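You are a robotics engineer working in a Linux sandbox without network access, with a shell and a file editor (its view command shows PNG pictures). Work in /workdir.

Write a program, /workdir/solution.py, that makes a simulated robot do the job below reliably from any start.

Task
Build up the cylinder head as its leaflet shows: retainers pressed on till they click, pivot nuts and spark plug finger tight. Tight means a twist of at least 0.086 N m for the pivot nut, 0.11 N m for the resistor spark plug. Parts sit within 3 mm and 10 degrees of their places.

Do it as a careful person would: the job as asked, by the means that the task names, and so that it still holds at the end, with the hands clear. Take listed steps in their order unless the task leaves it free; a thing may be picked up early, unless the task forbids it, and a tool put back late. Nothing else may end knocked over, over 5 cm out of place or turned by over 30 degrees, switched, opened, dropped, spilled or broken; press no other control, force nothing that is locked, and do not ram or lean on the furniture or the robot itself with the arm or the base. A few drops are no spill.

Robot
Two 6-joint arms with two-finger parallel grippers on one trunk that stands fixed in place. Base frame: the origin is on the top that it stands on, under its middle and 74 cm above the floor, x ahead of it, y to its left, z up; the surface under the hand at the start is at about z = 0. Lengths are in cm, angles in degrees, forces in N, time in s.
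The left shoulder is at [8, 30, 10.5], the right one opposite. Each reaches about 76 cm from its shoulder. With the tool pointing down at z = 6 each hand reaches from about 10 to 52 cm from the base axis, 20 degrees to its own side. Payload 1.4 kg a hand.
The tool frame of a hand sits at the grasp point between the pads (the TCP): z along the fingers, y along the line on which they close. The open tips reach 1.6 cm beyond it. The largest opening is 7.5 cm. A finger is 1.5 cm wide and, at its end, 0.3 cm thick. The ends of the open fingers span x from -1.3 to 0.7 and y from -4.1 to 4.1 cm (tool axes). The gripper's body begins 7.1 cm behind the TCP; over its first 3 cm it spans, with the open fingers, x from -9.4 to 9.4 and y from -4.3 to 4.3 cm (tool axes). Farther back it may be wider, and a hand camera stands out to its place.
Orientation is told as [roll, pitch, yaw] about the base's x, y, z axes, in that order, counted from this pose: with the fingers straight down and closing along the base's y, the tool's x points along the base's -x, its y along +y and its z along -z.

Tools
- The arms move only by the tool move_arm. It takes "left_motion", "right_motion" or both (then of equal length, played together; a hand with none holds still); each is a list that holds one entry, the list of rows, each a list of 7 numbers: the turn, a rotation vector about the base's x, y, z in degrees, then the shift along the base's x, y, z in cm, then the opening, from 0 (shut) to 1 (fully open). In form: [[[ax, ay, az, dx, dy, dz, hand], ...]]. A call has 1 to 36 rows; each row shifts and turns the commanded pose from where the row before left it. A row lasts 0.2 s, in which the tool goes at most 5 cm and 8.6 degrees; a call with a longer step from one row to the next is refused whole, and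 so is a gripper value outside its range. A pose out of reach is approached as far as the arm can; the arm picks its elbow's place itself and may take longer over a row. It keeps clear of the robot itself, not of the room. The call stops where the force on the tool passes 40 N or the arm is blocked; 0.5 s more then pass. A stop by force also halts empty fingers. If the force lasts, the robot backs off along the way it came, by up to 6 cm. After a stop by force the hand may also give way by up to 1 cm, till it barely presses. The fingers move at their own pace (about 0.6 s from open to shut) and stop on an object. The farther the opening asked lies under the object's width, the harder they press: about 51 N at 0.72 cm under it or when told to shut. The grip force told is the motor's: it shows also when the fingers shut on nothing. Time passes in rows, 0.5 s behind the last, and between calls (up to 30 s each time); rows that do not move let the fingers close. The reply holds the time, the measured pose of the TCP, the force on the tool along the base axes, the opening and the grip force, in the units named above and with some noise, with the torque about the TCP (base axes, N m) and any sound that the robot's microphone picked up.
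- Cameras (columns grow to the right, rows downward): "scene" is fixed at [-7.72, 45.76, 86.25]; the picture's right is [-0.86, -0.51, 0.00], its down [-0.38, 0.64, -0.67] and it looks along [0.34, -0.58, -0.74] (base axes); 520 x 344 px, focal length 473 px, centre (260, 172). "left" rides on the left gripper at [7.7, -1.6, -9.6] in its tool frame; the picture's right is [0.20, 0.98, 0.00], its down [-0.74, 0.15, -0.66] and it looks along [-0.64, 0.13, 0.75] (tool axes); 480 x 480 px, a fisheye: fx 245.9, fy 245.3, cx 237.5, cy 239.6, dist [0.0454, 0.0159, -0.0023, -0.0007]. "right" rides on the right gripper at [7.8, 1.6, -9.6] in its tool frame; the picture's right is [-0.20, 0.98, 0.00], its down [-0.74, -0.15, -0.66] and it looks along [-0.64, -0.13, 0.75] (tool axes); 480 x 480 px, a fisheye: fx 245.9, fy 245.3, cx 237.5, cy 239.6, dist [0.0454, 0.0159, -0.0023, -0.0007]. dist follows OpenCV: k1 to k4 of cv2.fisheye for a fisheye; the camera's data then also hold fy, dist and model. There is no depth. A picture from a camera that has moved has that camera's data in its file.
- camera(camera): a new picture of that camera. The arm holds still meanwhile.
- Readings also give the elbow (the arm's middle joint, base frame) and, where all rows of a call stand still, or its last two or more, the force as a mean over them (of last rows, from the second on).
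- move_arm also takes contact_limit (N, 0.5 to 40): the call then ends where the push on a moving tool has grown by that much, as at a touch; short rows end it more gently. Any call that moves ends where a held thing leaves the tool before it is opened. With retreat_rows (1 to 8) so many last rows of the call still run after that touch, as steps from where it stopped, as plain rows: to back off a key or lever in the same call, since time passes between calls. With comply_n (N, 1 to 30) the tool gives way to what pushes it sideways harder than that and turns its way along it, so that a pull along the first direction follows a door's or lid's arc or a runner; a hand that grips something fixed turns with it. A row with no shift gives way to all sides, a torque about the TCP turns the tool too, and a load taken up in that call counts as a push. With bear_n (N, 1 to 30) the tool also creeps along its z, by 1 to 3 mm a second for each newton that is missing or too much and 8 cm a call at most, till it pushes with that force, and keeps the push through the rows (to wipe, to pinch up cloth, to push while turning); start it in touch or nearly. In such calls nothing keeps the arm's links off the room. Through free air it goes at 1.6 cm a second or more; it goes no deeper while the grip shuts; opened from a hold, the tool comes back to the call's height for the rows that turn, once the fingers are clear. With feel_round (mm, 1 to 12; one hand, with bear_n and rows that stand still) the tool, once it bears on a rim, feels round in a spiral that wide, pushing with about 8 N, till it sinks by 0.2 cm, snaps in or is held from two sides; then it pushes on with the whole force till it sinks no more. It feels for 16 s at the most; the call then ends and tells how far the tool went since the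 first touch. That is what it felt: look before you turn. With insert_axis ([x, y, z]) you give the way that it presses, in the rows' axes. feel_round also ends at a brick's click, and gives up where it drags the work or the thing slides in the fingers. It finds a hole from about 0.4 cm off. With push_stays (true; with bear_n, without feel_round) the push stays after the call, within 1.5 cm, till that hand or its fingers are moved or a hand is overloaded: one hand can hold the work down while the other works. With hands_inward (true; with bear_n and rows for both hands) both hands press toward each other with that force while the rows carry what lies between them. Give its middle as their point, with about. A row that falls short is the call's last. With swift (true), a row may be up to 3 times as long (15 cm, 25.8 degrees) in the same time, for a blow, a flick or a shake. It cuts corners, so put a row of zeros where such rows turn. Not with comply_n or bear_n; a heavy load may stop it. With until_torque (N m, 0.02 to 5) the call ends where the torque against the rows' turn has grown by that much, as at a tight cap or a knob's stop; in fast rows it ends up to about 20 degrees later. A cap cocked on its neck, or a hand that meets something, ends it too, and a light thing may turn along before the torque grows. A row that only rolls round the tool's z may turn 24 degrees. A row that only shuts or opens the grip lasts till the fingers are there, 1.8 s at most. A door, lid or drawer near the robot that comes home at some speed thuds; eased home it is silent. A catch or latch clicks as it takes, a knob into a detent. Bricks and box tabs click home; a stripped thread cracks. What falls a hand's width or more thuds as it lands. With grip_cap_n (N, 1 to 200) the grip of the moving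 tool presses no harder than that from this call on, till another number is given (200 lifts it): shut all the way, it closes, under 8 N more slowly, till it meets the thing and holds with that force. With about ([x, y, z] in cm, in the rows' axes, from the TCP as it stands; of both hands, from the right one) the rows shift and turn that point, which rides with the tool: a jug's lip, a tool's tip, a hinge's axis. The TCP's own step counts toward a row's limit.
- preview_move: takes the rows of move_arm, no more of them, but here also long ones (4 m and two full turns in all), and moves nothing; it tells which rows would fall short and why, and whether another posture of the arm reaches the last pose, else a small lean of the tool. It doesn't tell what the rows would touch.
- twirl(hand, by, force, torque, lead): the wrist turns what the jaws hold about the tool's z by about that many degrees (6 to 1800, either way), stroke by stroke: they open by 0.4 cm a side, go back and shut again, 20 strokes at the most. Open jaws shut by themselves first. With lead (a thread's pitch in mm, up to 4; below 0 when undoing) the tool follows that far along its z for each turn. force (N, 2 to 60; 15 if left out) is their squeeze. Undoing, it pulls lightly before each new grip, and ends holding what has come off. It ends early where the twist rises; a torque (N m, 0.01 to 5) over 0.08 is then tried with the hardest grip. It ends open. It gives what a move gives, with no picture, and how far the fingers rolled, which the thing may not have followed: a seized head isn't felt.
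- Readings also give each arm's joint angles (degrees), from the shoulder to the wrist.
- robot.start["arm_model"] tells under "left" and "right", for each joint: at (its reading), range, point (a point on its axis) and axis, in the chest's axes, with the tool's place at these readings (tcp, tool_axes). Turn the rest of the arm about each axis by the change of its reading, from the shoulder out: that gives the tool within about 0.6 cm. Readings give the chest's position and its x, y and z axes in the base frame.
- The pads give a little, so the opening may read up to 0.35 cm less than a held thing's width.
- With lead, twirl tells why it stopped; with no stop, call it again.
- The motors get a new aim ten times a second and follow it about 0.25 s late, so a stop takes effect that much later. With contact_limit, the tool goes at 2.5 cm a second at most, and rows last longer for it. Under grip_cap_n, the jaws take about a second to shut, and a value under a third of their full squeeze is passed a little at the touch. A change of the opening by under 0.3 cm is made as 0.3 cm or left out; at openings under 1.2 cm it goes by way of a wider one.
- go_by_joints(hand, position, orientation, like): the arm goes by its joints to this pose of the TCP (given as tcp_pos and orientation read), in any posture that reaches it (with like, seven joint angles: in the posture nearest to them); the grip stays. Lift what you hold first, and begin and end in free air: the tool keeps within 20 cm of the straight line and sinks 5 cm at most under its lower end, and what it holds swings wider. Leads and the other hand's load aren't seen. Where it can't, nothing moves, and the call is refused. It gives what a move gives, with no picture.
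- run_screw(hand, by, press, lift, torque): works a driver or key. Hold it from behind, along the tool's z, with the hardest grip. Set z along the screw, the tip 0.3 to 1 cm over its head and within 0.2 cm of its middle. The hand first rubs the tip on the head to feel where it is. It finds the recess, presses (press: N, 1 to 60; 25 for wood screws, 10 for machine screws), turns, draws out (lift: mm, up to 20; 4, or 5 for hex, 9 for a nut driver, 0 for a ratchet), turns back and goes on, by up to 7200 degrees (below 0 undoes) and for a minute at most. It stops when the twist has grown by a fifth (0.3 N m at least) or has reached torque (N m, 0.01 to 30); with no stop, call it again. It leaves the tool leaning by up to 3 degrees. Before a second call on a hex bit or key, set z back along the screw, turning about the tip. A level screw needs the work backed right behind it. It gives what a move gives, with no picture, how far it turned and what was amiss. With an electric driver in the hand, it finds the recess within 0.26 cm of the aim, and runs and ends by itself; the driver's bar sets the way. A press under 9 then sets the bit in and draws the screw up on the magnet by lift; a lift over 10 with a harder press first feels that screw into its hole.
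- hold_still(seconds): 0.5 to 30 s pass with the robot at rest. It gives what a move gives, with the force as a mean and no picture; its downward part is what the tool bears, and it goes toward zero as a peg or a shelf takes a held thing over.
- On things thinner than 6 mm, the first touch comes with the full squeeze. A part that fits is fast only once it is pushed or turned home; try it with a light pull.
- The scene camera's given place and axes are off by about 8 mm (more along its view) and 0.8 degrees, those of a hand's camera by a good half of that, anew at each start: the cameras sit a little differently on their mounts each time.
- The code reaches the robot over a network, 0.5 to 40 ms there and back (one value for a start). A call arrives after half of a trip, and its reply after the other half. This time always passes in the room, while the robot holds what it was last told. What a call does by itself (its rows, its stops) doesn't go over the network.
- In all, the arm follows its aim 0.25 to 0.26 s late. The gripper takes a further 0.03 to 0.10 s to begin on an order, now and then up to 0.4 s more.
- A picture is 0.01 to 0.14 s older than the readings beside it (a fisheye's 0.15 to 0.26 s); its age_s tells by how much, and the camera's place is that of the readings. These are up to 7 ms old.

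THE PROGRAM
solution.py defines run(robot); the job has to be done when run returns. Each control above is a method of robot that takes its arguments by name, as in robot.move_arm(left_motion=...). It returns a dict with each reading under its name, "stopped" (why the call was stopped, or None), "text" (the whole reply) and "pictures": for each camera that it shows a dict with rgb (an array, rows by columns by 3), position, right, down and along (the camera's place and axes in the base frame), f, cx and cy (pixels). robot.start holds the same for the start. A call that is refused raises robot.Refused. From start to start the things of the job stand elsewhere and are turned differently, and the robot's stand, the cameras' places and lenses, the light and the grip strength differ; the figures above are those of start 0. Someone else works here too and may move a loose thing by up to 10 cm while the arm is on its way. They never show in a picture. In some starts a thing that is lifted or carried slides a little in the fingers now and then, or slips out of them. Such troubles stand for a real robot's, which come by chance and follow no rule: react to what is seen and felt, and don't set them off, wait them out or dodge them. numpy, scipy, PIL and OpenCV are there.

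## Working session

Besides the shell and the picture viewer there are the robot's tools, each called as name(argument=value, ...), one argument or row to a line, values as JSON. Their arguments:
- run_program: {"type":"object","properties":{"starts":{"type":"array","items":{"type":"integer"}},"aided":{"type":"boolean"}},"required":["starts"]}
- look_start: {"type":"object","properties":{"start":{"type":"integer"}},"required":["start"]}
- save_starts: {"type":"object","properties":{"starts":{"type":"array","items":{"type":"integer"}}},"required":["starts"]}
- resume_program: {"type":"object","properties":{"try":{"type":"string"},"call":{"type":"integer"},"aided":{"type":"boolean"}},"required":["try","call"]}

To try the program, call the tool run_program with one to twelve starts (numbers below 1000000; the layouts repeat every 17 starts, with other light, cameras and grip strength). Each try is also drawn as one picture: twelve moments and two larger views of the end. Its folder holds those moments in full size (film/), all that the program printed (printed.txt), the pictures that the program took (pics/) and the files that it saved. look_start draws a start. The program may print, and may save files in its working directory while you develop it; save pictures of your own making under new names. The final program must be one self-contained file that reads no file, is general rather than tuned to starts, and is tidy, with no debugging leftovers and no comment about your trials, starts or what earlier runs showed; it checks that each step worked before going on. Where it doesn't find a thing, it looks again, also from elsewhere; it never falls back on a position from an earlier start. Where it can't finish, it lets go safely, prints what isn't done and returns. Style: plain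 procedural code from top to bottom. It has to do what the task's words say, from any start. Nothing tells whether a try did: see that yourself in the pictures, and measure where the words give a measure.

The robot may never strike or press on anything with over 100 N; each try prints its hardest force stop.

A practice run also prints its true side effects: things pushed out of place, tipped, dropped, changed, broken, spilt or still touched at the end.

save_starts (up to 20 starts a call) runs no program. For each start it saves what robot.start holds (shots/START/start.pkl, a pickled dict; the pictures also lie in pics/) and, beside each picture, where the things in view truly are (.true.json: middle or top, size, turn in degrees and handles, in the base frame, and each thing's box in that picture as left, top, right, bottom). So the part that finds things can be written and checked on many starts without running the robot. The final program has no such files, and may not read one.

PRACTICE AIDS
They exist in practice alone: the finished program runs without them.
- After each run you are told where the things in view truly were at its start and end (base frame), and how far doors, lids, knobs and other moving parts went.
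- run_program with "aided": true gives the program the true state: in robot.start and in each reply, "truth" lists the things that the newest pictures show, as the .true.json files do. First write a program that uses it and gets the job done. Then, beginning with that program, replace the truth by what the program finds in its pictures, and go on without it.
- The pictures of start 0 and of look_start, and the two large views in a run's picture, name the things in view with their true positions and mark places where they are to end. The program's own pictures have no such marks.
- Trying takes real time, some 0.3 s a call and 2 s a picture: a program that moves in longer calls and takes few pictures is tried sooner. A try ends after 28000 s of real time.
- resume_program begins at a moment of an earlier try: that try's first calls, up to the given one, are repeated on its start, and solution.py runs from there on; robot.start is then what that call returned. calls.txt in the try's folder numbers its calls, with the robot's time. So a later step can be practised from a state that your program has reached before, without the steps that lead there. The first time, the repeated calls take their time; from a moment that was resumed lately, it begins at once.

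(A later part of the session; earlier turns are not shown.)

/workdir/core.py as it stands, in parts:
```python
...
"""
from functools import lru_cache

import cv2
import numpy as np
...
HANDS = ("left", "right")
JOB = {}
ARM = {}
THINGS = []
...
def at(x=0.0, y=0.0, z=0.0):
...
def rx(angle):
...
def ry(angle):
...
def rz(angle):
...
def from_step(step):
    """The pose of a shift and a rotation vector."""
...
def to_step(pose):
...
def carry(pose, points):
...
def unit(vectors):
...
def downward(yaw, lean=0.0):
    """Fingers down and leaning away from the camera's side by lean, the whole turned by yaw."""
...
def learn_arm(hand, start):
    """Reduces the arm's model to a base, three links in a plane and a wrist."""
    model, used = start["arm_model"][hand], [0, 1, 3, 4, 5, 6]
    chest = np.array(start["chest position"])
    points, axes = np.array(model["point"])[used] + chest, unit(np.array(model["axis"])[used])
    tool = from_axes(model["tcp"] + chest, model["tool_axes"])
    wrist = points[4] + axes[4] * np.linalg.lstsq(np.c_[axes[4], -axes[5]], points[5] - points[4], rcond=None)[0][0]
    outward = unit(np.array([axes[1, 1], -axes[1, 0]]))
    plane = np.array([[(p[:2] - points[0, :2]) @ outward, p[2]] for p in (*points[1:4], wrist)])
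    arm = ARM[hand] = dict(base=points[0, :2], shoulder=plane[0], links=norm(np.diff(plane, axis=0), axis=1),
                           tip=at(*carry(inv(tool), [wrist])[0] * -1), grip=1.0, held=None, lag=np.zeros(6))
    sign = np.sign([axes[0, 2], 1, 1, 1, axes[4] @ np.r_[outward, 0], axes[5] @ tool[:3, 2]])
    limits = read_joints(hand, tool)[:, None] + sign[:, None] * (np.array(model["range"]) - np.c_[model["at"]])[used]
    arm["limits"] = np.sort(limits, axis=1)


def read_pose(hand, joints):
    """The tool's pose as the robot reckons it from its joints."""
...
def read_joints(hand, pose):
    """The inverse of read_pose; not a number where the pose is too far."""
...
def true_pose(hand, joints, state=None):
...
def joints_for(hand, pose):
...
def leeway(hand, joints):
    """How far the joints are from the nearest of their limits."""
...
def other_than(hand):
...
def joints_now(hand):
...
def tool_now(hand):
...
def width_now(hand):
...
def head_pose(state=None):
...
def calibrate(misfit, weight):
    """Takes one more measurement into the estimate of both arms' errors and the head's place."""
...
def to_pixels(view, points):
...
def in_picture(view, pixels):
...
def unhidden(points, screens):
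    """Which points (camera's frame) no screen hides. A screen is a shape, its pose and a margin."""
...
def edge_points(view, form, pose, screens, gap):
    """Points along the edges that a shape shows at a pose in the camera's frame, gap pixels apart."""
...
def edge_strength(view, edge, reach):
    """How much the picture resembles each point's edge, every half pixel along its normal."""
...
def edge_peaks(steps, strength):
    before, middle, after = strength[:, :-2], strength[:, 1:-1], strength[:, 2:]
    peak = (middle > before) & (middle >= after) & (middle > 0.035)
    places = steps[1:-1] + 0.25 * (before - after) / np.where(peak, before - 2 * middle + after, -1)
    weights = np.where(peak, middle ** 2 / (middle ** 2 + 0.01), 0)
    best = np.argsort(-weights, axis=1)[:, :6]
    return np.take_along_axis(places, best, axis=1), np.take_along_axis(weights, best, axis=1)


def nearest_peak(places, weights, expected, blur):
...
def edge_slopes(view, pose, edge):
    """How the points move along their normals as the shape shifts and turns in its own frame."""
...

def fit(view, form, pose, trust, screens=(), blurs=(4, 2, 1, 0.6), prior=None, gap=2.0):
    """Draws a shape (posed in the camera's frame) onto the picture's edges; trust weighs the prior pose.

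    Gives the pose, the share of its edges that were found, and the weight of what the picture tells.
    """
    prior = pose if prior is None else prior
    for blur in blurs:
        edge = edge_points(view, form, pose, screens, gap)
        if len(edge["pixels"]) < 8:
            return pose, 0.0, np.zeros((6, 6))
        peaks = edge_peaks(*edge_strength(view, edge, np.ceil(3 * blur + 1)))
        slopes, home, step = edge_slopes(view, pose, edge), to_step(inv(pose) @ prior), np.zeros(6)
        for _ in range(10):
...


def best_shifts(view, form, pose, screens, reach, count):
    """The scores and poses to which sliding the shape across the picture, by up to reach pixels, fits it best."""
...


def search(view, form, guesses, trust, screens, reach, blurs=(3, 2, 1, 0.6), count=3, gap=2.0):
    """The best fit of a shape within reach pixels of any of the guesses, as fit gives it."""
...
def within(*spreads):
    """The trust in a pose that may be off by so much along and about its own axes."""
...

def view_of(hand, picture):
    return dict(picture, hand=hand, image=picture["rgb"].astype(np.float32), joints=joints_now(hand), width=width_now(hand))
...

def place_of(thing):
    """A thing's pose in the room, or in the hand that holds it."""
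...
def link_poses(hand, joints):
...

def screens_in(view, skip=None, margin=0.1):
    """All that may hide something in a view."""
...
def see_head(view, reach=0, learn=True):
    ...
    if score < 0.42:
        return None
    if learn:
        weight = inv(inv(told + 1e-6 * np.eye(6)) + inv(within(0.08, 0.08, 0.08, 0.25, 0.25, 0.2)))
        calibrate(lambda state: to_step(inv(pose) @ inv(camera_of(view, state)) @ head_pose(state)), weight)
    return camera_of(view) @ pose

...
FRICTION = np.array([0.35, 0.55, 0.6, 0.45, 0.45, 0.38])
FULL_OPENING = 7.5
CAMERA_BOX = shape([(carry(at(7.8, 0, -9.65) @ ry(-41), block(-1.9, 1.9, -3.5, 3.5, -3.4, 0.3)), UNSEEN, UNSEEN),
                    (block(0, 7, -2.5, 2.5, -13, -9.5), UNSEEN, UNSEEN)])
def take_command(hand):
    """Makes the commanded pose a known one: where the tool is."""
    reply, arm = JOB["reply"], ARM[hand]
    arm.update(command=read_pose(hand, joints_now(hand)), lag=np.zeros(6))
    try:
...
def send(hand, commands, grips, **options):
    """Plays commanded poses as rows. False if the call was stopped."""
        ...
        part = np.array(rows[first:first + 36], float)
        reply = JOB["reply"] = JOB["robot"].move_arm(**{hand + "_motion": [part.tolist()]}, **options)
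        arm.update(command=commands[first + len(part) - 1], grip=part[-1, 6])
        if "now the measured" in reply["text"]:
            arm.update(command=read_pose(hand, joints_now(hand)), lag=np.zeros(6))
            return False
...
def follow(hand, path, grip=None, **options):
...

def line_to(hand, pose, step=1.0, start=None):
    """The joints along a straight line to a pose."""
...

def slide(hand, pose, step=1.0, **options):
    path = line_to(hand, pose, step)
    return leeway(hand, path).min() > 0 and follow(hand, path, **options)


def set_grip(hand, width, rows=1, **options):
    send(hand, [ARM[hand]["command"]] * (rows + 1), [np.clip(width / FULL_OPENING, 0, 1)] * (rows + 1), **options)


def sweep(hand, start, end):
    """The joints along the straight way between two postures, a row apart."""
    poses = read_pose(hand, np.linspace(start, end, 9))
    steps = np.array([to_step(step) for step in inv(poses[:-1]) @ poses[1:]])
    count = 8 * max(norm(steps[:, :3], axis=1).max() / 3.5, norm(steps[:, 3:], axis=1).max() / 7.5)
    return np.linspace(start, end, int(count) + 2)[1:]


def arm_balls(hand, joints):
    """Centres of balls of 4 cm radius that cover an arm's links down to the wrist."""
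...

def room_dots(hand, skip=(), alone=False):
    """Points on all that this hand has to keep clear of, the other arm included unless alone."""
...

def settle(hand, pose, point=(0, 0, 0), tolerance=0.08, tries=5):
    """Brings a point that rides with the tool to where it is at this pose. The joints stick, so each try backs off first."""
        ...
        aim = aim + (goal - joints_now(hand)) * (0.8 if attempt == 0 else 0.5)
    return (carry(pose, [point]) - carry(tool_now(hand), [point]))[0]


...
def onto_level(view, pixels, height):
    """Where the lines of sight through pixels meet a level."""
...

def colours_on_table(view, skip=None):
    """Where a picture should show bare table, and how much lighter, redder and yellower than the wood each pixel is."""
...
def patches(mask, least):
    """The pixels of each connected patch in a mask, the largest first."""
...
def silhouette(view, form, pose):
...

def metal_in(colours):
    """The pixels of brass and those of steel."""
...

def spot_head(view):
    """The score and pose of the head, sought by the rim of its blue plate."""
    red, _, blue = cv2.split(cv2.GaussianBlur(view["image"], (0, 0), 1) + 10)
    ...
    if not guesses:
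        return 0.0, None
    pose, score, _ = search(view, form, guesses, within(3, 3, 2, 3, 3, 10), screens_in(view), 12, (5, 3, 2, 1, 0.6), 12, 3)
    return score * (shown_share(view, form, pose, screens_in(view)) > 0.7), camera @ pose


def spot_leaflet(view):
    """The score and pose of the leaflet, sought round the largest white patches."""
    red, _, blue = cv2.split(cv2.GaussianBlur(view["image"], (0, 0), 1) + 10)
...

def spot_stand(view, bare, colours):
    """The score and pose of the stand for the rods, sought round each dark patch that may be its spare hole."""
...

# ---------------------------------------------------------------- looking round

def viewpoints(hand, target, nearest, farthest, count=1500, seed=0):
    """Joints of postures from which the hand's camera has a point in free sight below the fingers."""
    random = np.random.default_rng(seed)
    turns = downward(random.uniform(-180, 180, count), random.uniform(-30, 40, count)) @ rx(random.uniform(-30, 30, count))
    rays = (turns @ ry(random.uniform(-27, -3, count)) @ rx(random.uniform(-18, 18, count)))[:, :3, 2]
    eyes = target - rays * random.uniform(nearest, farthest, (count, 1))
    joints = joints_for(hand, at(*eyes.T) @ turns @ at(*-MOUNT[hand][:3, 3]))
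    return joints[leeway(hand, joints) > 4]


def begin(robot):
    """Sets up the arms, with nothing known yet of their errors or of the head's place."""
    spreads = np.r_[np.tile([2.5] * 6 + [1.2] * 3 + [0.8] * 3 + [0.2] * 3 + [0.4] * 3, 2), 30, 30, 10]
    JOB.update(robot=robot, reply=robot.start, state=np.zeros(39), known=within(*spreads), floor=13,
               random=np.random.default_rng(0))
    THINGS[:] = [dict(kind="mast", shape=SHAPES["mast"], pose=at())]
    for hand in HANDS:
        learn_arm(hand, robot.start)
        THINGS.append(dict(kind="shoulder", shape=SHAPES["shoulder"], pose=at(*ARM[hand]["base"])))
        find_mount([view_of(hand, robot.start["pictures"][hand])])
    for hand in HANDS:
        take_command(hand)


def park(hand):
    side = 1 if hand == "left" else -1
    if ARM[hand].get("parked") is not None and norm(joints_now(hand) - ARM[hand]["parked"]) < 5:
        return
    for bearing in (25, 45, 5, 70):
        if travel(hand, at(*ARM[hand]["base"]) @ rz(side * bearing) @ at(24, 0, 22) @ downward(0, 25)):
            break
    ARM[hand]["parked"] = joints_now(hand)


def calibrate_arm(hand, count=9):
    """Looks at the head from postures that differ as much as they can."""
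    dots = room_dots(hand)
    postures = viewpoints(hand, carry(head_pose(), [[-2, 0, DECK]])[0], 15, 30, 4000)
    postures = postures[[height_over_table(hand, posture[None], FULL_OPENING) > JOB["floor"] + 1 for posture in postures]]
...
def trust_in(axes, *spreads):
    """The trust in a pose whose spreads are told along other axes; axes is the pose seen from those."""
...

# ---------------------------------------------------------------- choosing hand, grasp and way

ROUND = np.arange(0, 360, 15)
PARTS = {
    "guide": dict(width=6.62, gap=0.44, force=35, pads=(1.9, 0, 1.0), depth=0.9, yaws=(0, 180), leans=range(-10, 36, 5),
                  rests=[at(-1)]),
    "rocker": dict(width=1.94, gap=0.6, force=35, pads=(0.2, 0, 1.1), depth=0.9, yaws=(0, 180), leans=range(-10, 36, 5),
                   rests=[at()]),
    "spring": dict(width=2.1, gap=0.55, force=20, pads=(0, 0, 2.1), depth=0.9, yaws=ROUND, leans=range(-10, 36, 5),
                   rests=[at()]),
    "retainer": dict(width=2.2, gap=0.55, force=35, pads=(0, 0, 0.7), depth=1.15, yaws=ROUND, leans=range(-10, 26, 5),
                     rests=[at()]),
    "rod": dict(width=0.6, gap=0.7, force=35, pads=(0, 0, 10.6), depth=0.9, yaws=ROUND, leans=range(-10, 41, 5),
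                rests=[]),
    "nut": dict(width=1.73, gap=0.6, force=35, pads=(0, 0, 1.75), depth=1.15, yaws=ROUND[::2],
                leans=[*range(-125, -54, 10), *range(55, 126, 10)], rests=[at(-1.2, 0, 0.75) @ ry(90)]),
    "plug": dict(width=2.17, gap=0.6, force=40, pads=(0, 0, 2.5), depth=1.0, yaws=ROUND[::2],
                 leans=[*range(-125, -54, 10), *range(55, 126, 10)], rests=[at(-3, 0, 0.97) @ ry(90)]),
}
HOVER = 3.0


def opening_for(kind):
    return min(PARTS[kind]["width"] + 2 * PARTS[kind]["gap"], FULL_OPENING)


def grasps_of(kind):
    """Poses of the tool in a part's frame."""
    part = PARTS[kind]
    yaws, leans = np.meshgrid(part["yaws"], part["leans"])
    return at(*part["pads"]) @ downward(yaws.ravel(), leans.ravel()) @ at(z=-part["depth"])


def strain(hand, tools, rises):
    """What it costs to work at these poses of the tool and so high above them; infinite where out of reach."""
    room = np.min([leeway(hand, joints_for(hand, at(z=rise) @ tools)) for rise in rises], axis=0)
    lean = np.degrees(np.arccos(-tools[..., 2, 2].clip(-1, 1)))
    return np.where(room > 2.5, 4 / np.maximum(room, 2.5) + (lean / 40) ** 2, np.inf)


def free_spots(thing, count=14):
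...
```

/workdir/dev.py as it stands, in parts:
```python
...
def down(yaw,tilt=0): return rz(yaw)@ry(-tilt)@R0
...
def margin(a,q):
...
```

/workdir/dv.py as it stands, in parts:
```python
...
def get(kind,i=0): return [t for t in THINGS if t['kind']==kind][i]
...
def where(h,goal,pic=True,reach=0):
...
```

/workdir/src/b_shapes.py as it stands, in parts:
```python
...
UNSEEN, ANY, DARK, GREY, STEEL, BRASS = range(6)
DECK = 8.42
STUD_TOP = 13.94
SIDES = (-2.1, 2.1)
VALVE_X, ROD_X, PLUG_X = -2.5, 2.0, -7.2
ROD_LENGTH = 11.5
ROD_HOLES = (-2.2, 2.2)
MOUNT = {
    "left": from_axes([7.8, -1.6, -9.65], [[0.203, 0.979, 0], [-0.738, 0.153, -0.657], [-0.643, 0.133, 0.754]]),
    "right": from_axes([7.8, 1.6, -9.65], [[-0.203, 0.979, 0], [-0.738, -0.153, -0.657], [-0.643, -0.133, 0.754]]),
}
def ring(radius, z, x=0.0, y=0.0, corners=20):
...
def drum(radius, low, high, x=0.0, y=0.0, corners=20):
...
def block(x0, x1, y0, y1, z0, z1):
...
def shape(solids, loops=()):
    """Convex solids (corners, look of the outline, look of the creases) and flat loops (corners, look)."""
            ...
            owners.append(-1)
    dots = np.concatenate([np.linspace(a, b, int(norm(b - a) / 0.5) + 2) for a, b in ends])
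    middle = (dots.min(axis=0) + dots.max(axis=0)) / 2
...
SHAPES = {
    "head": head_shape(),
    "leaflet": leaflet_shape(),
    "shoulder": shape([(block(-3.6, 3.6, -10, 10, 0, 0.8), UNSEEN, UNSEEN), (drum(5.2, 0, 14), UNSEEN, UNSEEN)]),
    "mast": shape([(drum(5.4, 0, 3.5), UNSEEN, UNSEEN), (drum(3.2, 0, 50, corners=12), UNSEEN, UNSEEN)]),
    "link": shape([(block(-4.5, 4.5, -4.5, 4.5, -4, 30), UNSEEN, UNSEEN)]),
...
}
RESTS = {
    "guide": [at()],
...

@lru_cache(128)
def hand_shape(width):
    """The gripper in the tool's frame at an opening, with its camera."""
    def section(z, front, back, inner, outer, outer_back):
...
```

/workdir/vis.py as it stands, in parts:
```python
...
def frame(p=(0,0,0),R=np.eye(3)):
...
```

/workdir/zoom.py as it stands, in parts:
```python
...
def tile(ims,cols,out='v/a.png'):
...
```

```bash
cd /workdir && cp -r src src_old && cp dv.py dv_old.py && python3 - <<'EOF'
def sub(f,a,b,n=1):
    s=open(f).read(); assert a in s,(f,a); open(f,'w').write(s.replace(a,b,n))
def between(f,a,b,new):
    s=open(f).read(); i=s.index(a); j=s.index(b,i) if b else len(s); open(f,'w').write(s[:i]+new+s[j:])
f='src/c_see.py'
between(f,'def fit(','def best_shifts','''def fit(view, form, pose, trust, screens=(), blurs=(4, 2, 1, 0.6), prior=None, gap=2.0, others=()):
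    """Draws a shape (posed in the camera's frame) onto the picture's edges; trust weighs the prior pose.

    Others are further views, each with this camera's pose in its own frame and with its screens. Gives
    the pose, the share of its edges that were found, and the weight of what the pictures tell.
    """
    prior = pose if prior is None else prior
    for blur in blurs:
        found = []
        for picture, link, hiders in [(view, np.eye(4), screens), *others]:
            edge = edge_points(picture, form, link @ pose, hiders, gap)
            if len(edge["pixels"]) >= 8:
                found.append((*edge_peaks(*edge_strength(picture, edge, np.ceil(3 * blur + 1))), edge_slopes(picture, link @ pose, edge)))
        if not found:
            return pose, 0.0, np.zeros((6, 6))
        *peaks, slopes = map(np.concatenate, zip(*found))
        home, step = to_step(inv(pose) @ prior), np.zeros(6)
        for _ in range(10):
            places, weights = nearest_peak(*peaks, slopes @ step, blur)
            weighted = slopes.T * weights / (4 * blur ** 2)
            step = np.linalg.solve(weighted @ slopes + trust, weighted @ places + trust @ home)
        pose = pose @ from_step(step)
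    return pose, nearest_peak(*peaks, slopes @ step, 0.6)[1].mean(), weighted @ slopes


''')
between(f,'def view_of','def place_of','''def trust_in(pose, *spreads):
    """The trust in a pose whose spreads are told along and about the axes of the frame that it is given in."""
    change = np.kron(np.eye(2), pose[:3, :3])
    change[:3, 3:] = np.radians(np.cross(pose[:3, 3], pose[:3, :3].T).T)
    return change.T @ within(*spreads) @ change


def view_of(hand, picture):
    other = other_than(hand)
    return dict(picture, hand=hand, image=picture["rgb"].astype(np.float32), joints=joints_now(hand), width=width_now(hand),
                other_joints=joints_now(other), other_width=width_now(other))


def look(hand):
    return view_of(hand, JOB["robot"].camera(camera=hand)["pictures"][hand])


def camera_of(view, state=None):
    return true_pose(view["hand"], view["joints"], state) @ ARM[view["hand"]]["mount"]


def find_mount(view):
    """Where the camera sits on its gripper, from a picture of the open fingers."""
    guess = inv(MOUNT[view["hand"]])
    trust = trust_in(guess, 0.4, 0.4, 0.4, 0.3, 0.3, 0.3)
    return inv(fit(view, hand_shape(round(view["width"], 1)), guess, trust, blurs=(10, 7, 4, 2, 1, 0.6))[0])


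''')
between(f,'def screens_in',None,'''def screens_in(view, skip=(), margin=0.1):
    """All that may hide something in a view."""
    hand, other, back = view["hand"], other_than(view["hand"]), inv(camera_of(view))
    links = (*link_poses(other, view["other_joints"]), link_poses(hand, view["joints"])[0])
    return [(hand_shape(round(view["width"], 1)), inv(ARM[hand]["mount"]), 0.15 + margin / 4),
            (hand_shape(round(view["other_width"], 1)), back @ true_pose(other, view["other_joints"]), 0.1 + 1.5 * margin),
            *[(SHAPES["link"], back @ pose, margin) for pose in links],
            *[(thing["shape"], back @ place_of(thing), margin) for thing in things_but(skip)]]


def shown_share(view, form, pose, screens):
    """How much of a shape is in the picture and unhidden."""
    points = carry(pose, form["dots"])
    return (in_picture(view, to_pixels(view, points)) & unhidden(points, screens)).mean()


def learn_from(view, pose, told):
    """Calibrates the arm by the head's pose in its camera's frame."""
    weight = inv(inv(told + 1e-6 * np.eye(6)) + inv(within(0.08, 0.08, 0.08, 0.25, 0.25, 0.2)))
    calibrate(lambda state: to_step(inv(pose) @ inv(camera_of(view, state)) @ head_pose(state)), weight)


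def see_head(view, reach=0, learn=False):
    """Notes where the head is by this arm's reckoning. False if the view doesn't show it."""
    arm, screens = ARM[view["hand"]], screens_in(view, things_of("head"))
    guess = inv(camera_of(view)) @ (head_pose() if learn else arm["head"])
    trust, blurs = (within(2, 2, 2, 4, 4, 4), (5, 3, 2, 1, 0.6)) if reach > 10 else (within(0.5, 0.5, 0.5, 1, 1, 1), (3, 2, 1, 0.6))
    pose, score, told = search(view, SHAPES["head"], [guess], trust, screens, reach, blurs, gap=3)
    shown = score > (0.55 if reach > 10 else 0.42)
    if shown and learn:
        learn_from(view, pose, told)
    arm["head"] = camera_of(view) @ (pose if shown else guess)
    return shown
''')
sub(f,'def place_of(thing):','''def add_thing(kind, **facts):
    THINGS.append(dict(facts, kind=kind, shape=SHAPES[kind]))
    return THINGS[-1]


def things_of(kind):
    return [thing for thing in THINGS if thing["kind"] == kind]


def things_but(skip):
    return [thing for thing in THINGS if not any(thing is skipped for skipped in skip)]


def loose_things():
    return [thing for thing in THINGS if "merit" in thing and "on_head" not in thing]


def forget(thing):
    THINGS[:] = things_but([thing])


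def middle_of(thing):
    return carry(place_of(thing), [thing["shape"]["middle"]])[0]


def place_of(thing):''')
sub(f,'''    best = np.argsort(-weights, axis=1)[:, :6]''','''    best = np.argsort(-weights, axis=1)[:, :6]''')

f='src/d_move.py'
sub(f,'''        arm.update(command=commands[first + len(part) - 1], grip=part[-1, 6])
''','''        arm.update(command=commands[first + len(part) - 1], grip=part[-1, 6])
        JOB["clicks"] += any(sound in reply["text"].partition("heard:")[2] for sound in ("snap", "click"))
''')
sub(f,"arm.update(command=read_pose(hand, joints_now(hand)), lag=np.zeros(6))","arm[\"command\"] = read_pose(hand, joints_now(hand))",2)
sub(f,"    reply, arm = JOB[\"reply\"], ARM[hand]\n    arm[\"command\"]","    reply = JOB[\"reply\"]\n    ARM[hand][\"command\"]")
sub('src/a_base.py',", lag=np.zeros(6))",")")
between(f,'def line_to','def set_grip','''def slide(hand, pose, step=1.0, **options):
    """Takes the tool to a pose along a straight line."""
    way = to_step(inv(tool_now(hand)) @ pose)
    path = joints_for(hand, between(tool_now(hand), pose, int(max(norm(way[:3]) / step, norm(way[3:]) / 6)) + 1))
    reached = np.cumprod(leeway(hand, path) > -0.5) > 0
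    return reached.any() and follow(hand, path[reached], **options) and reached.all()


def rise(hand, height):
    return slide(hand, at(z=height) @ tool_now(hand))


''')
between(f,'def sweep','def arm_balls','''def sweep(hand, start, end):
    """The joints along the straight way between two postures, a third of a fast row apart."""
    poses = read_pose(hand, np.linspace(start, end, 9))
    steps = np.array([to_step(step) for step in inv(poses[:-1]) @ poses[1:]])
    count = 8 * max(norm(steps[:, :3], axis=1).max() / 1.2, norm(steps[:, 3:], axis=1).max() / 2.5)
    return np.linspace(start, end, int(count) + 2)[1:]


''')
between(f,'def room_dots','def settle','''def arm_dots(hand):
    dots = [ball + ring(5, z, corners=8) for ball in arm_balls(hand, joints_now(hand)) for z in (-3, 3)]
    return np.concatenate(dots + [carry(tool_now(hand), form["dots"][::3]) for form in (hand_shape(round(width_now(hand), 1)), CAMERA_BOX)])


def room_for(hand, skip=(), drops=(0,)):
    """Points on all that this hand has to keep clear of, with the other arm lowered by each of the drops."""
    dots = [carry(place_of(thing), thing["shape"]["dots"]) for thing in things_but([ARM[hand]["held"], *skip])]
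    return cKDTree(np.concatenate(dots + [arm_dots(other_than(hand)) - [0, 0, drop] for drop in drops]))


def forms_in_hand(hand, width):
    """The shapes that ride with the tool, with their poses in it."""
    thing = ARM[hand]["held"]
    return [(hand_shape(round(width, 1)), np.eye(4)), (CAMERA_BOX, np.eye(4))] + ([(thing["shape"], thing["in_hand"])] if thing else [])


def gap_at(hand, joints, room, width):
    """The gap between the room and the arm with its load, up to 3 cm."""
    tool, gap = true_pose(hand, joints), min(3, room.query(arm_balls(hand, joints)[7:])[0].min() - 4.5)
    for form, offset in forms_in_hand(hand, width):
        near = room.data[room.query_ball_point(carry(tool @ offset, [form["middle"]])[0], form["radius"] + 3)]
        near = carry(inv(tool @ offset), near)
        near = near[((near > form["corners"].min(axis=0) - 3) & (near < form["corners"].max(axis=0) + 3)).all(axis=1)]
        gap = np.maximum.reduceat(near @ form["planes"][:, :3].T + form["planes"][:, 3], form["firsts"], axis=1).min(initial=gap)
    return gap


def height_at(hand, joints, width):
    """How high the lowest point of the hand and its load is."""
    corners = np.concatenate([carry(offset, form["corners"]) for form, offset in forms_in_hand(hand, width)])
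    return carry(true_pose(hand, joints), corners)[..., 2].min(axis=-1)


def travel(hand, pose, width=None):
    """Takes the tool to a pose through free air, slowly where it is narrow. False if there is no way."""
    start, end, room = joints_now(hand), joints_for(hand, pose), room_for(hand)
    if leeway(hand, end) < 0.5:
        return False
    opening, ends = max(width_now(hand), width or 0), np.array([start, end])
    end_gaps = np.array([[gap_at(hand, joints, room, opening) for joints in ends], height_at(hand, ends, opening) - JOB["floor"]])

    def free(path):
        away = norm(true_pose(hand, path)[:, None, :3, 3] - true_pose(hand, ends)[:, :3, 3], axis=2)
        gaps, heights = np.minimum(1.5, (end_gaps[:, None] - 0.2 + 0.12 * (away - 6).clip(0)).min(axis=2))
        return ((height_at(hand, path, opening) > heights + JOB["floor"]).all()
                and all(gap_at(hand, path[k], room, opening) > gaps[k] for k in np.argsort(np.arange(len(path)) % 5)))

    routes = [[]] if free(sweep(hand, start, end)) else []
    vias = start + (end - start) * JOB["random"].uniform(-0.1, 1.1, (200, 1))
    vias += JOB["random"].normal([0, -12, -8, -8, 0, 0], [14, 14, 14, 14, 8, 10], vias.shape)
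    lifted = [joints_for(hand, at(z=height) @ tool @ ry(-lean)) for tool in (tool_now(hand), pose)
              for height, lean in ((3, 0), (6, 0), (10, 0), (7, 10), (12, 15))]
    onward, back = [], []
    for via in sorted((via for via in (*lifted, *vias) if leeway(hand, via) > 2), key=lambda via: norm(via - start) + norm(end - via)):
        if routes or not free(via[None]):
            continue
        reached, leads = free(sweep(hand, start, via)), free(sweep(hand, via, end))
        if reached and leads:
            routes = [[via]]
        elif reached:
            routes = [[via, other] for other in back[:4] if free(sweep(hand, via, other))]
            onward.append(via)
        elif leads:
            routes = [[other, via] for other in onward[:4] if free(sweep(hand, other, via))]
            back.append(via)
    if not routes:
        return False
    postures, path = [start, *routes[0], end], []
    for first, last in zip(postures, postures[1:]):
        path += [joints for k, joints in enumerate(sweep(hand, first, last)[:-1]) if k % 3 == 2 or gap_at(hand, joints, room, opening) < 2.5]
        path += [last]
    return follow(hand, path, None if width is None else width / FULL_OPENING)


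def park(hand):
    """Takes an arm out of the way, to its own side."""
    for bearing in (50, 70, 25):
        pose = at(*ARM[hand]["base"]) @ rz(bearing if hand == "left" else -bearing) @ at(24, 0, 24) @ downward(0, 25)
        if norm((pose - tool_now(hand))[:3, 3]) < 5 or travel(hand, pose):
            return


''')
sub(f,'''    return (carry(pose, [point]) - carry(tool_now(hand), [point]))[0]
''','')
sub('src/b_shapes.py','''    "shoulder": shape([(block(-3.6, 3.6, -10, 10, 0, 0.8), UNSEEN, UNSEEN), (drum(5.2, 0, 14), UNSEEN, UNSEEN)]),
''','''    "shoulder": shape([(block(-3.6, 3.6, -10, 10, 0, 0.8), UNSEEN, UNSEEN), (drum(5.2, 0, 14), UNSEEN, UNSEEN)]),
''')
between('src/b_shapes.py','RESTS = {','\n\n@lru_cache','')
sub('src/b_shapes.py','''    dots = np.concatenate([np.linspace(a, b, int(norm(b - a) / 0.5) + 2) for a, b in ends])''','''    dots = np.concatenate([np.linspace(a, b, int(norm(b - a) / 0.5) + 2) for a, b in ends])''')
open('src/b_shapes.py','a').write('''

# ---------------------------------------------------------------- the parts and their places

ALONG, ACROSS, ROUND = (0, 180), (90, 270), np.arange(0, 360, 15)

# rests: how a part lies on the table. grips: where the pads meet it in its first rest, the tool's turns, the width
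# and how far the pads' point lies beyond the tool's; the first grip is the one to fit it with. gates: the heights at
# which it may catch on its way down. seat: the height at which it is let go.
PARTS = {
    "guide": dict(name="push rod guide", brass=True, places=[(0, 0)], turns=[0], rests=[at()], force=35,
                  grips=[((1.9, 0, 1), ALONG, 6.62, 0.9)] + [((2, y, 1.1), ACROSS, 2.1, 0.9) for y in (-2.2, 0, 2.2)],
                  gates=(13.95, 12.35), seat=8.45),
    "spring": dict(name="valve spring", brass=False, places=[(VALVE_X, y) for y in SIDES], turns=ROUND, rests=[at()], force=20,
                   grips=[((0, 0, 2.1), ROUND, 2.1, 0.9)], gates=(12.3, 9.1), seat=8.45),
    "retainer": dict(name="spring retainer", brass=True, places=[(VALVE_X, y) for y in SIDES], turns=ROUND, rests=[at()], force=35,
                     grips=[((0, 0, 0.7), ROUND, 2.2, 1.15)], gates=(12.3,), seat=11.2),
    "rod": dict(name="push rod", brass=False, places=[(ROD_X, y) for y in SIDES], turns=ROUND, rests=[], force=35,
                grips=[((0, 0, 10.6), ROUND, 0.6, 0.9)], gates=(10.05, 8.42), seat=3.8),
    "rocker": dict(name="rocker arm", brass=False, places=[(0, y) for y in SIDES], turns=[0], rests=[at()], force=35,
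                   grips=[((0.2, 0, 1.1), ALONG, 1.94, 0.9), ((1.7, 0, 0.75), ALONG, 1.8, 0.9),
                          ((-1.5, 0, 0.7), ALONG, 1.8, 0.9), ((-0.1, 0, 0.7), ACROSS, 5.95, 0.9)],
                   gates=(13.8,), seat=12.1),
    "nut": dict(name="pivot nut", brass=True, places=[(0, y) for y in SIDES], turns=ROUND, rests=[at(z=0.75) @ ry(90)], force=35,
                grips=[((1.75, 0, 0.75), ALONG, 1.73, 1.15), ((1.18, 0, 0.75), ACROSS, 2.36, 1.15)],
                gates=(13.95,), seat=13.5, hexagon=1.85, tight=12.8),
    "plug": dict(name="spark plug", brass=False, places=[(PLUG_X, 0)], turns=ROUND, rests=[at(z=0.97) @ ry(90)], force=35,
                 grips=[((2.5, 0, 0.97), ALONG, 2.17, 1.0), ((4.4, 0, 0.97), ALONG, 1.3, 1.0)],
                 gates=(8.42,), seat=7.8, hexagon=2.6, tight=7.3),
}
''')

f='src/e_find.py'
sub(f,'def colours_on_table(view, skip=None):','def colours_on_table(view, skip=()):')
between(f,'def metal_in','def spot_head','''def metal_in(colours, brass):
    """The pixels of brass, or those of steel."""
    light, red, yellow = cv2.split(colours)
    glare = (light > 0.2) & (red < -0.1) & (yellow > red + 0.02)
    mask = (yellow > 0.13) | glare if brass else ((yellow < -0.11) & ~glare) | ((light < -0.9) & (yellow < 0.05))
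    return cv2.morphologyEx(mask.astype(np.uint8), cv2.MORPH_CLOSE, np.ones((5, 5))) > 0


def trust_on_table(kind, pose):
    """A part on the table may shift and, unless it is round, turn."""
    turn = 0.1 if kind in ("spring", "retainer") and abs(pose[2, 2]) > 0.9 else 15
    return trust_in(at(*-carry(pose, [SHAPES[kind]["middle"]])[0]) @ pose, 2, 2, 0.005, 0.1, 0.1, turn)


def recognise(view, patch, metal, bare, brass):
    """The part that explains a patch of metal best: its merit, kind and pose."""
    camera, screens, found = camera_of(view), screens_in(view, loose_things()), [(0, None, None)]
    for kind, rest in [(kind, rest) for kind, part in PARTS.items() if part["brass"] == brass for rest in part["rests"]]:
        form, trust = SHAPES[kind], trust_on_table(kind, rest)
        middle = carry(rest, [form["middle"]])[0]
        place = onto_level(view, [patch.mean(axis=0)], middle[2])[0]
        turns = ROUND[:1] if len(PARTS[kind]["turns"]) > 1 and abs(rest[2, 2]) > 0.9 else ROUND
        guesses = inv(camera) @ at(*place[:2]) @ rz(turns) @ at(*-middle[:2]) @ rest
        if 0.3 < len(patch) / (silhouette(view, form, guesses[0]).sum() + 1) < 3:
            pose, score, _ = search(view, form, guesses, trust, screens, 6, count=4, gap=1.5)
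            drawn = silhouette(view, form, pose)
            around = cv2.dilate(drawn.astype(np.uint8), np.ones((11, 11))) > 0
            around[patch[:, 1], patch[:, 0]] = True
            overlap = (drawn & metal & bare).sum() / (((drawn | metal & around) & bare).sum() + 1)
            found.append(((score + overlap) * (shown_share(view, form, pose, screens) > 0.88), kind, camera @ pose))
    return max(found, key=lambda result: result[0])


''')
sub(f,'''        return 0.0, None
    pose, score, _ = search(view, form, guesses, within(3, 3, 2, 3, 3, 10), screens_in(view), 12, (5, 3, 2, 1, 0.6), 12, 3)
    return score * (shown_share(view, form, pose, screens_in(view)) > 0.7), camera @ pose
''','''        return None
    screens = screens_in(view, things_of("head"))
    pose, score, told = search(view, form, guesses, within(3, 3, 2, 3, 3, 10), screens, 12, (5, 3, 2, 1, 0.6), 12, 3)
    return (pose, told) if score > 0.55 and shown_share(view, form, pose, screens) > 0.7 else None
''')
sub(f,'"""The score and pose of the head, sought by the rim of its blue plate."""','"""Seeks the head by the rim of its blue plate. Gives its pose in the camera\'s frame and that pose\'s weight, or None."""')
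sub(f,'''        return 0.0, None
    pose, score, _ = search(view, form, guesses, within(9, 9, 0.5, 0.7, 0.7, 10), screens_in(view), 30, (8, 5, 3, 2, 1, 0.6), 6, 4)
    return score * (shown_share(view, form, pose, screens_in(view)) > 0.6), camera @ pose
''','''        return None
    screens = screens_in(view, things_of("leaflet"))
    pose, score, _ = search(view, form, guesses, within(9, 9, 2, 2, 2, 10), screens, 30, (8, 5, 3, 2, 1, 0.6), 6, 4)
    return pose if score > 0.65 and shown_share(view, form, pose, screens) > 0.6 else None
''')
sub(f,'"""The score and pose of the leaflet, sought round the largest white patches."""','"""Seeks the leaflet round the largest white patches. Gives its pose in the camera\'s frame, or None."""')
between(f,'def spot_stand',None,'''def spot_stand(view):
    """Seeks the stand for the rods round each dark patch that may be its spare hole. Gives its score and pose."""
    (bare, colours), camera, screens = colours_on_table(view), camera_of(view), screens_in(view)
    form, guesses = SHAPES["stand"], []
    for patch in patches(bare & (colours[..., 0] < -0.45) & (colours[..., 2] > -0.1), 25)[:8]:
        place = onto_level(view, [patch.mean(axis=0)], 2.6)[0]
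        if 0.6 < len(patch) * (norm(place - camera[:3, 3]) / view["f"]) ** 2 < 2.5:
            guesses += list(inv(camera) @ at(*place[:2]) @ rz(np.arange(0, 360, 6)) @ at(0, 6.6))
    guesses = [guess for guess in guesses if shown_share(view, form, guess, screens) > 0.8]
    if not guesses:
        return 0.0, None
    pose, score, _ = search(view, form, guesses, within(1, 1, 0.02, 0.1, 0.1, 5), screens, 1.5)
    return score, camera @ pose


def sharpness(view, points):
    """How well a view shows each point on the table, from 0 (hidden or far) to 1."""
    camera = camera_of(view)
    seen = carry(inv(camera), points)
    distance = norm(seen, axis=1)
    merit = ((42 - distance) / 18).clip(0, 1) * (((camera[2, 3] - points[:, 2]) / distance - 0.5) / 0.25).clip(0, 1)
    merit *= in_picture(view, (to_pixels(view, seen) - 240) * 1.12 + 240)
    merit[merit > 0] *= unhidden(seen[merit > 0], screens_in(view, loose_things(), 1.0))
    return merit


def scan(view):
    """Brings the list of loose parts up to date by a view. Gives the places of all the metal that it shows."""
    (bare, colours), eye, places = colours_on_table(view, loose_things()), camera_of(view)[:3, 3], [np.full(3, 999.0)]
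    for brass in (True, False):
        metal = metal_in(colours, brass)
        for patch in patches(metal & bare, 12):
            place = onto_level(view, [patch.mean(axis=0)], 0.8)[0]
            distance = norm(place - eye)
            if not 0.6 < len(patch) * (distance / view["f"]) ** 2 < 60:
                continue
            places.append(place)
            if distance < 34 and eye[2] - 0.8 > 0.65 * distance:
                merit, kind, pose = recognise(view, patch, metal, bare, brass)
                if merit > 1.3:
                    middle = carry(pose, [SHAPES[kind]["middle"]])[0]
                    rivals = [thing for thing in loose_things() if norm((middle_of(thing) - middle)[:2]) < 1.9]
                    if all(merit > thing["merit"] for thing in rivals):
                        THINGS[:] = things_but(rivals)
                        add_thing(kind, pose=pose, merit=merit, barred=[])
    for thing in loose_things():
        middle = middle_of(thing) * [1, 1, 0] + [0, 0, 0.8]
        if norm(places - middle, axis=1).min() > 3.5 and sharpness(view, middle[None])[0] > 0.4:
            forget(thing)
    return places
''')

open('src/e_survey.py','w').write('''

# ---------------------------------------------------------------- looking round

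def begin(robot):
    """Sets up the arms, with nothing known yet of their errors or of the room, and lifts them clear of it."""
    spreads = np.r_[np.tile([2.5] * 6 + [1.2] * 3 + [0.8] * 3 + [0.2] * 3 + [0.4] * 3, 2), 30, 30, 30]
    JOB.update(robot=robot, reply=robot.start, state=np.zeros(39), known=within(*spreads), floor=13, clicks=0,
               random=np.random.default_rng(0))
    THINGS.clear()
    add_thing("mast", pose=at())
    for hand in HANDS:
        learn_arm(hand, robot.start)
        add_thing("shoulder", pose=at(*ARM[hand]["base"]))
    for hand in HANDS:
        ARM[hand]["mount"] = find_mount(view_of(hand, robot.start["pictures"][hand]))
    for hand in HANDS:
        take_command(hand)
        slide(hand, at(z=7) @ tool_now(hand) @ ry(-12))
        park(hand)


def viewpoints(hand, target, nearest, farthest, count, leans=(-30, 40)):
    """Joints of postures from which the hand's camera has a point in free sight below the fingers."""
    uniform = JOB["random"].uniform
    turns = downward(uniform(-180, 180, count), uniform(*leans, count)) @ rx(uniform(-30, 30, count))
    rays = (turns @ ry(uniform(-27, -3, count)) @ rx(uniform(-18, 18, count)))[:, :3, 2]
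    eyes = target - rays * uniform(nearest, farthest, (count, 1))
    joints = joints_for(hand, at(*eyes.T) @ turns @ at(*-MOUNT[hand][:3, 3]))
    joints = joints[leeway(hand, joints) > 4]
    return joints[height_at(hand, joints, FULL_OPENING) > max(JOB["floor"] + 1, 6)]


def view_from(hand, joints):
    """What a view from a posture would hold, but for its picture."""
    return dict(view_of(hand, JOB["robot"].start["pictures"][hand]), joints=joints, width=FULL_OPENING)


def look_out(hand):
    """Looks about from high up till it sees the head and the leaflet. Gives the view of the leaflet and its pose in it."""
    head = leaflet = None
    for bearing, lean in ((30, 20), (55, 10), (5, 10), (25, 50), (45, 35), (70, 20), (0, 40), (-25, 20), (35, 0)):
        pose = at(*ARM[hand]["base"]) @ rz(-bearing if hand == "left" else bearing) @ at(25, 0, 22 + lean / 5) @ downward(0, lean)
        if (head is None or leaflet is None) and travel(hand, pose, FULL_OPENING):
            view = look(hand)
            if head is None and (head := spot_head(view)):
                if not things_of("head"):
                    seen = camera_of(view) @ head[0]
                    JOB["state"][36:] = *seen[:2, 3], to_step(seen)[5]
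                    add_thing("head", on_head=at())
                learn_from(view, *head)
            if leaflet is None and (pose := spot_leaflet(view)) is not None:
                leaflet = view, pose
    return head, leaflet


def calibrate_arm(hand, count=7):
    """Looks at the head from postures that differ as much as they can. Gives the views that showed it."""
    room, postures = room_for(hand), viewpoints(hand, carry(head_pose(), [[-2, 0, DECK]])[0], 15, 30, 4000)
    chosen, views, apart = [], [], norm(postures - joints_now(hand), axis=1)
    while len(chosen) < count and apart.max(initial=0) > 0:
        posture = postures[apart.argmax()]
        apart[apart.argmax()] = 0
        if gap_at(hand, posture, room, FULL_OPENING) > 2.9:
            chosen.append(posture)
            apart = np.minimum(apart, norm(postures - posture, axis=1))
    while chosen:
        posture = chosen.pop(np.argmin(norm(chosen - joints_now(hand), axis=1)))
        if travel(hand, true_pose(hand, posture), FULL_OPENING):
            view = look(hand)
            if see_head(view, 45 if len(views) < 3 else 15, learn=True):
                views.append(view)
    return views


def place_leaflet(view, pose, margin):
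    """Notes the leaflet as seen in a view, nearer by a margin."""
    seen = camera_of(view) @ pose @ at(-9.6)
    THINGS[:] = things_but(things_of("leaflet"))
    add_thing("leaflet", pose=at(*seen[:2, 3]) @ rz(to_step(seen)[5]) @ at(9.6 - margin))


def find_head():
    """Finds the head and the leaflet and calibrates both arms. Gives the views taken, or None."""
    views = []
    for hand in HANDS:
        head, leaflet = look_out(hand)
        if head is None:
            return None
        if leaflet:
            place_leaflet(*leaflet, 3)
        own = calibrate_arm(hand)
        if len(own) < 5:
            own += calibrate_arm(hand)
        if len(own) < 5:
            return None
        if leaflet:
            place_leaflet(*leaflet, 0.3)
        views += own
        park(hand)
    return views


def table_spots():
    """Points all over the part of the table that the hands reach."""
    spots = np.array([(x, y, 0.7) for x in np.arange(-2, 62, 1.5) for y in np.arange(-54, 55, 1.5)])
    free = np.min([norm(spots[:, :2] - ARM[hand]["base"], axis=1) for hand in HANDS], axis=0) < 56
    for thing in things_but(loose_things()):
        depths = carry(inv(place_of(thing)), spots) @ thing["shape"]["planes"][:, :3].T + thing["shape"]["planes"][:, 3]
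        free &= np.maximum.reduceat(depths, thing["shape"]["firsts"], axis=1).min(axis=1) > 0.8
    return spots[free]


def next_view(spots, interest):
    """Takes a picture of as many interesting spots as can be seen at once. Gives the views taken."""
    offers, rooms = [], {hand: room_for(hand, drops=()) for hand in HANDS}
    for target in spots[JOB["random"].choice(len(spots), 8, p=interest / interest.sum())]:
        for hand in HANDS:
            for posture in viewpoints(hand, target, max(JOB["floor"] + 10, 18), 32, 400)[:8]:
                offers.append((sharpness(view_from(hand, posture), spots) ** 2 @ interest, hand, posture))
    for _, hand, posture in sorted(offers, key=lambda offer: -offer[0]):
        if gap_at(hand, posture, rooms[hand], FULL_OPENING) > 2.5:
            park(other_than(hand))
            if travel(hand, true_pose(hand, posture), FULL_OPENING):
                return [look(hand)]
    return []


def find_stand(views):
    """Finds the stand with its rods, in the views or in further ones that are added to them."""
    spots, found, new = table_spots(), [], list(views)
    interest = np.exp(-norm(spots - head_pose()[:3, 3], axis=1) / 15)
    for _ in range(25):
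        for view in new:
            found.append(spot_stand(view))
            interest *= 0.3 ** sharpness(view, spots)
        score, pose = max(found, key=lambda result: result[0])
        if score > 0.7:
            add_thing("stand", pose=pose)
            for y in ROD_HOLES:
                add_thing("rod", pose=pose @ at(0, y, 0.4), hole=y, barred=[])
            JOB["floor"] = 3
            return True
        new = next_view(spots, interest)
        views += new
    return False


def survey(kinds, near, views=()):
    """Looks over the table, beginning near a point, till all parts of these kinds are accounted for."""
    spots, metal = table_spots(), []
    seen, likely = np.zeros(len(spots)), np.exp(-norm(spots[:, :2] - near[:2], axis=1) / 12)
    for _ in range(45):
        for view in views:
            seen += sharpness(view, spots)
            metal += scan(view)
        sure = [thing for thing in loose_things()
                if thing["merit"] > 1.5 or seen[norm(spots - middle_of(thing), axis=1).argmin()] > 1 + 15 * (1.52 - thing["merit"])]
        doubtful = things_but(sure + things_but(loose_things()))
        if all(len([thing for thing in things_but(doubtful) if thing["kind"] == kind]) >= len(PARTS[kind]["places"]) for kind in kinds):
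            break
        known = cKDTree(np.concatenate([carry(thing["pose"], thing["shape"]["dots"]) for thing in sure] + [[[999, 0, 0]]]))
        hints = [place for place in metal if known.query(place)[0] > 1.8] + [middle_of(thing) for thing in doubtful] + [[999, 0, 0]]
        views = next_view(spots, (likely + 5 * (cKDTree(hints).query(spots)[0] < 1.6)) * 0.25 ** seen)
''')

open('src/f_plan.py','w').write('''

# ---------------------------------------------------------------- choosing hand, grasp and way

LIFT = 3.5


def opening_for(width):
    return min(width + 1.2, FULL_OPENING)


@lru_cache(None)
def grasps_of(kind):
    """The ways to take a part: the tool's pose in the part's frame as it holds it, and as it reaches for it."""
    part, grasps = PARTS[kind], []
    back = inv(part["rests"][0]) if part["rests"] else at()
    for number, (point, turns, width, depth) in enumerate(part["grips"]):
        for turn, lean, tilt in product(turns, range(-40, 46, 5), (0, -10, 10) if len(turns) == 2 else (0,)):
            holding, reaching = (back @ at(*point) @ rz(turn) @ rx(side) @ downward(0, lean) @ at(z=-depth) for side in (0, tilt))
            grasps.append(dict(holding=holding, reaching=reaching, width=width, fits=number == 0 and tilt == 0, tilt=tilt))
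    return grasps


def strain(hand, tools, rises):
    """What it costs to work at these poses of the tool and so high above them; infinite where out of reach."""
    room = np.min([leeway(hand, joints_for(hand, at(z=height) @ tools)) for height in rises], axis=0)
    lean = np.degrees(np.arccos(-tools[..., 2, 2].clip(-1, 1)))
    return np.where(room > 2.5, 4 / np.maximum(room, 2.5) + (lean / 40) ** 2, np.inf)


def crowding(hand, tool, rises, room, width):
    """What it costs to go straight down to a pose of the tool; infinite where the room is in the way."""
    gap = min(gap_at(hand, joints, room, width) for joints in joints_for(hand, at(z=np.linspace(0, max(rises), 4)) @ tool))
    return np.inf if gap < 0.05 else 1.5 * max(1 / (gap + 0.1) - 1.2, 0)


def open_places(thing, count=14):
    """Poses in which a part could rest on open parts of the table, spread out before the robot."""
    spots = np.array([(x, y) for x in range(14, 44, 2) for y in range(-42, 43, 2)])
    dots = np.concatenate([carry(place_of(other), other["shape"]["dots"]) for other in things_but([thing])])
    gaps = cKDTree(dots[:, :2]).query(spots)[0]
    reach = np.min([norm(spots - ARM[hand]["base"], axis=1) for hand in HANDS], axis=0)
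    merit, poses = np.where((gaps > 5) & (reach > 17), np.minimum(gaps, 11) - 0.15 * abs(reach - 28), -np.inf), []
    for _ in range(count):
        if merit.max() > -np.inf:
            spot = spots[merit.argmax()]
            merit[norm(spots - spot, axis=1) < 7] = -np.inf
            for rest in PARTS[thing["kind"]]["rests"]:
                poses += list(at(*spot) @ rz(ROUND[::2]) @ at(*-carry(rest, [thing["shape"]["middle"]])[0, :2]) @ rest)
    return np.array(poses).reshape(-1, 4, 4)


def above_table(tools, width):
    """Whether the hand is level enough and clear of the table at these poses."""
    corners = np.r_[hand_shape(round(opening_for(width), 1))["corners"], CAMERA_BOX["corners"]]
    heights = tools[..., 2, :3] @ corners.T + tools[..., 2, 3:]
    return (heights > np.where(corners[:, 2] < -3, 0.8, -0.2 * abs(tools[..., 2, 1:2]).clip(0, 0.1) * 10)).all(axis=-1) & (abs(tools[..., 2, 1]) < 0.2)


def seats_at(kind, place):
    return at(*place, PARTS[kind]["seat"]) @ rz(PARTS[kind]["turns"])


def choose_move(thing, place):
    """The first of the fewest and easiest moves that bring a part to its place on the head, or with no place, into the open.

    Gives the cost of all moves, the hand, the grasp's number and where to set the part down (None: on the head).
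    """
    part, grasps, spots = PARTS[thing["kind"]], grasps_of(thing["kind"]), open_places(thing)
    seats = head_pose() @ seats_at(thing["kind"], place) if place else spots[:0]
    poses, entry = np.r_[thing["pose"][None], seats, spots], part["gates"][0] - part["seat"] + 0.6
    on_head = np.isin(np.arange(len(poses)), 1 + np.arange(len(seats)))
    tools = poses[:, None] @ np.array([grasp["holding"] for grasp in grasps])
    tools[0] = thing["pose"] @ np.array([grasp["reaching"] for grasp in grasps])
    widths, fits, tilts = (np.array([grasp[key] for grasp in grasps]) for key in ("width", "fits", "tilt"))
    usable = fits | ~on_head[:, None]
    for width in set(widths):
        usable[:, widths == width] &= above_table(tools[:, widths == width], width)
    costs, heights = np.full((len(poses), 2, len(grasps)), np.inf), {False: (0, LIFT + 1), True: (0, entry, entry + 1.5)}
    for (side, hand), (goal, rises) in product(enumerate(HANDS), heights.items()):
        chosen = usable & (on_head == goal)[:, None]
        costs[:, side][chosen] = strain(hand, tools[chosen], rises)
    costs = (costs + 0.2 * abs(tilts) + 0.3 * ~fits).reshape(len(poses), -1)
    costs[0, thing["barred"]] = np.inf
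    ends, checked = on_head if place else np.arange(len(poses)) > 0, set()
    rooms = [room_for(hand, [thing], drops=()) for hand in HANDS]
    while True:
        ahead, steps = np.where(ends, 0, np.inf), []
        for _ in range(4):
            arrive = costs + ahead[:, None]
            leave = costs + arrive.min(axis=0) + 4
            steps.append((leave.argmin(axis=1), arrive.argmin(axis=0)))
            ahead = np.where(ends, 0, leave.min(axis=1))
        if ahead[0] == np.inf:
            return np.inf, None, None, None
        node, route = 0, []
        for grasp_from, node_with in steps[::-1]:
            if not ends[node]:
                route += [(node, grasp_from[node]), (node_with[grasp_from[node]], grasp_from[node])]
                node = route[-1][0]
        if checked.issuperset(route):
            node, number = route[1]
            return ahead[0], HANDS[number // len(grasps)], number, None if on_head[node] else poses[node]
        for node, number in set(route) - checked:
            side, grasp = divmod(number, len(grasps))
            costs[node, number] += crowding(HANDS[side], tools[node, grasp], heights[on_head[node]], rooms[side], opening_for(widths[grasp]))
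            checked.add((node, number))
''')
sub('src/a_base.py','from functools import lru_cache\n','from functools import lru_cache\nfrom itertools import product\n')
EOF
rm src/f_handle.py src/g_plan.py
cat > src/g_handle.py <<'EOF'


# ---------------------------------------------------------------- taking parts from the table

def holds(hand):
    thing = ARM[hand]["held"]
    return thing is not None and width_now(hand) > 0.5 * thing["width"]


def see_on_table(view, thing, reach):
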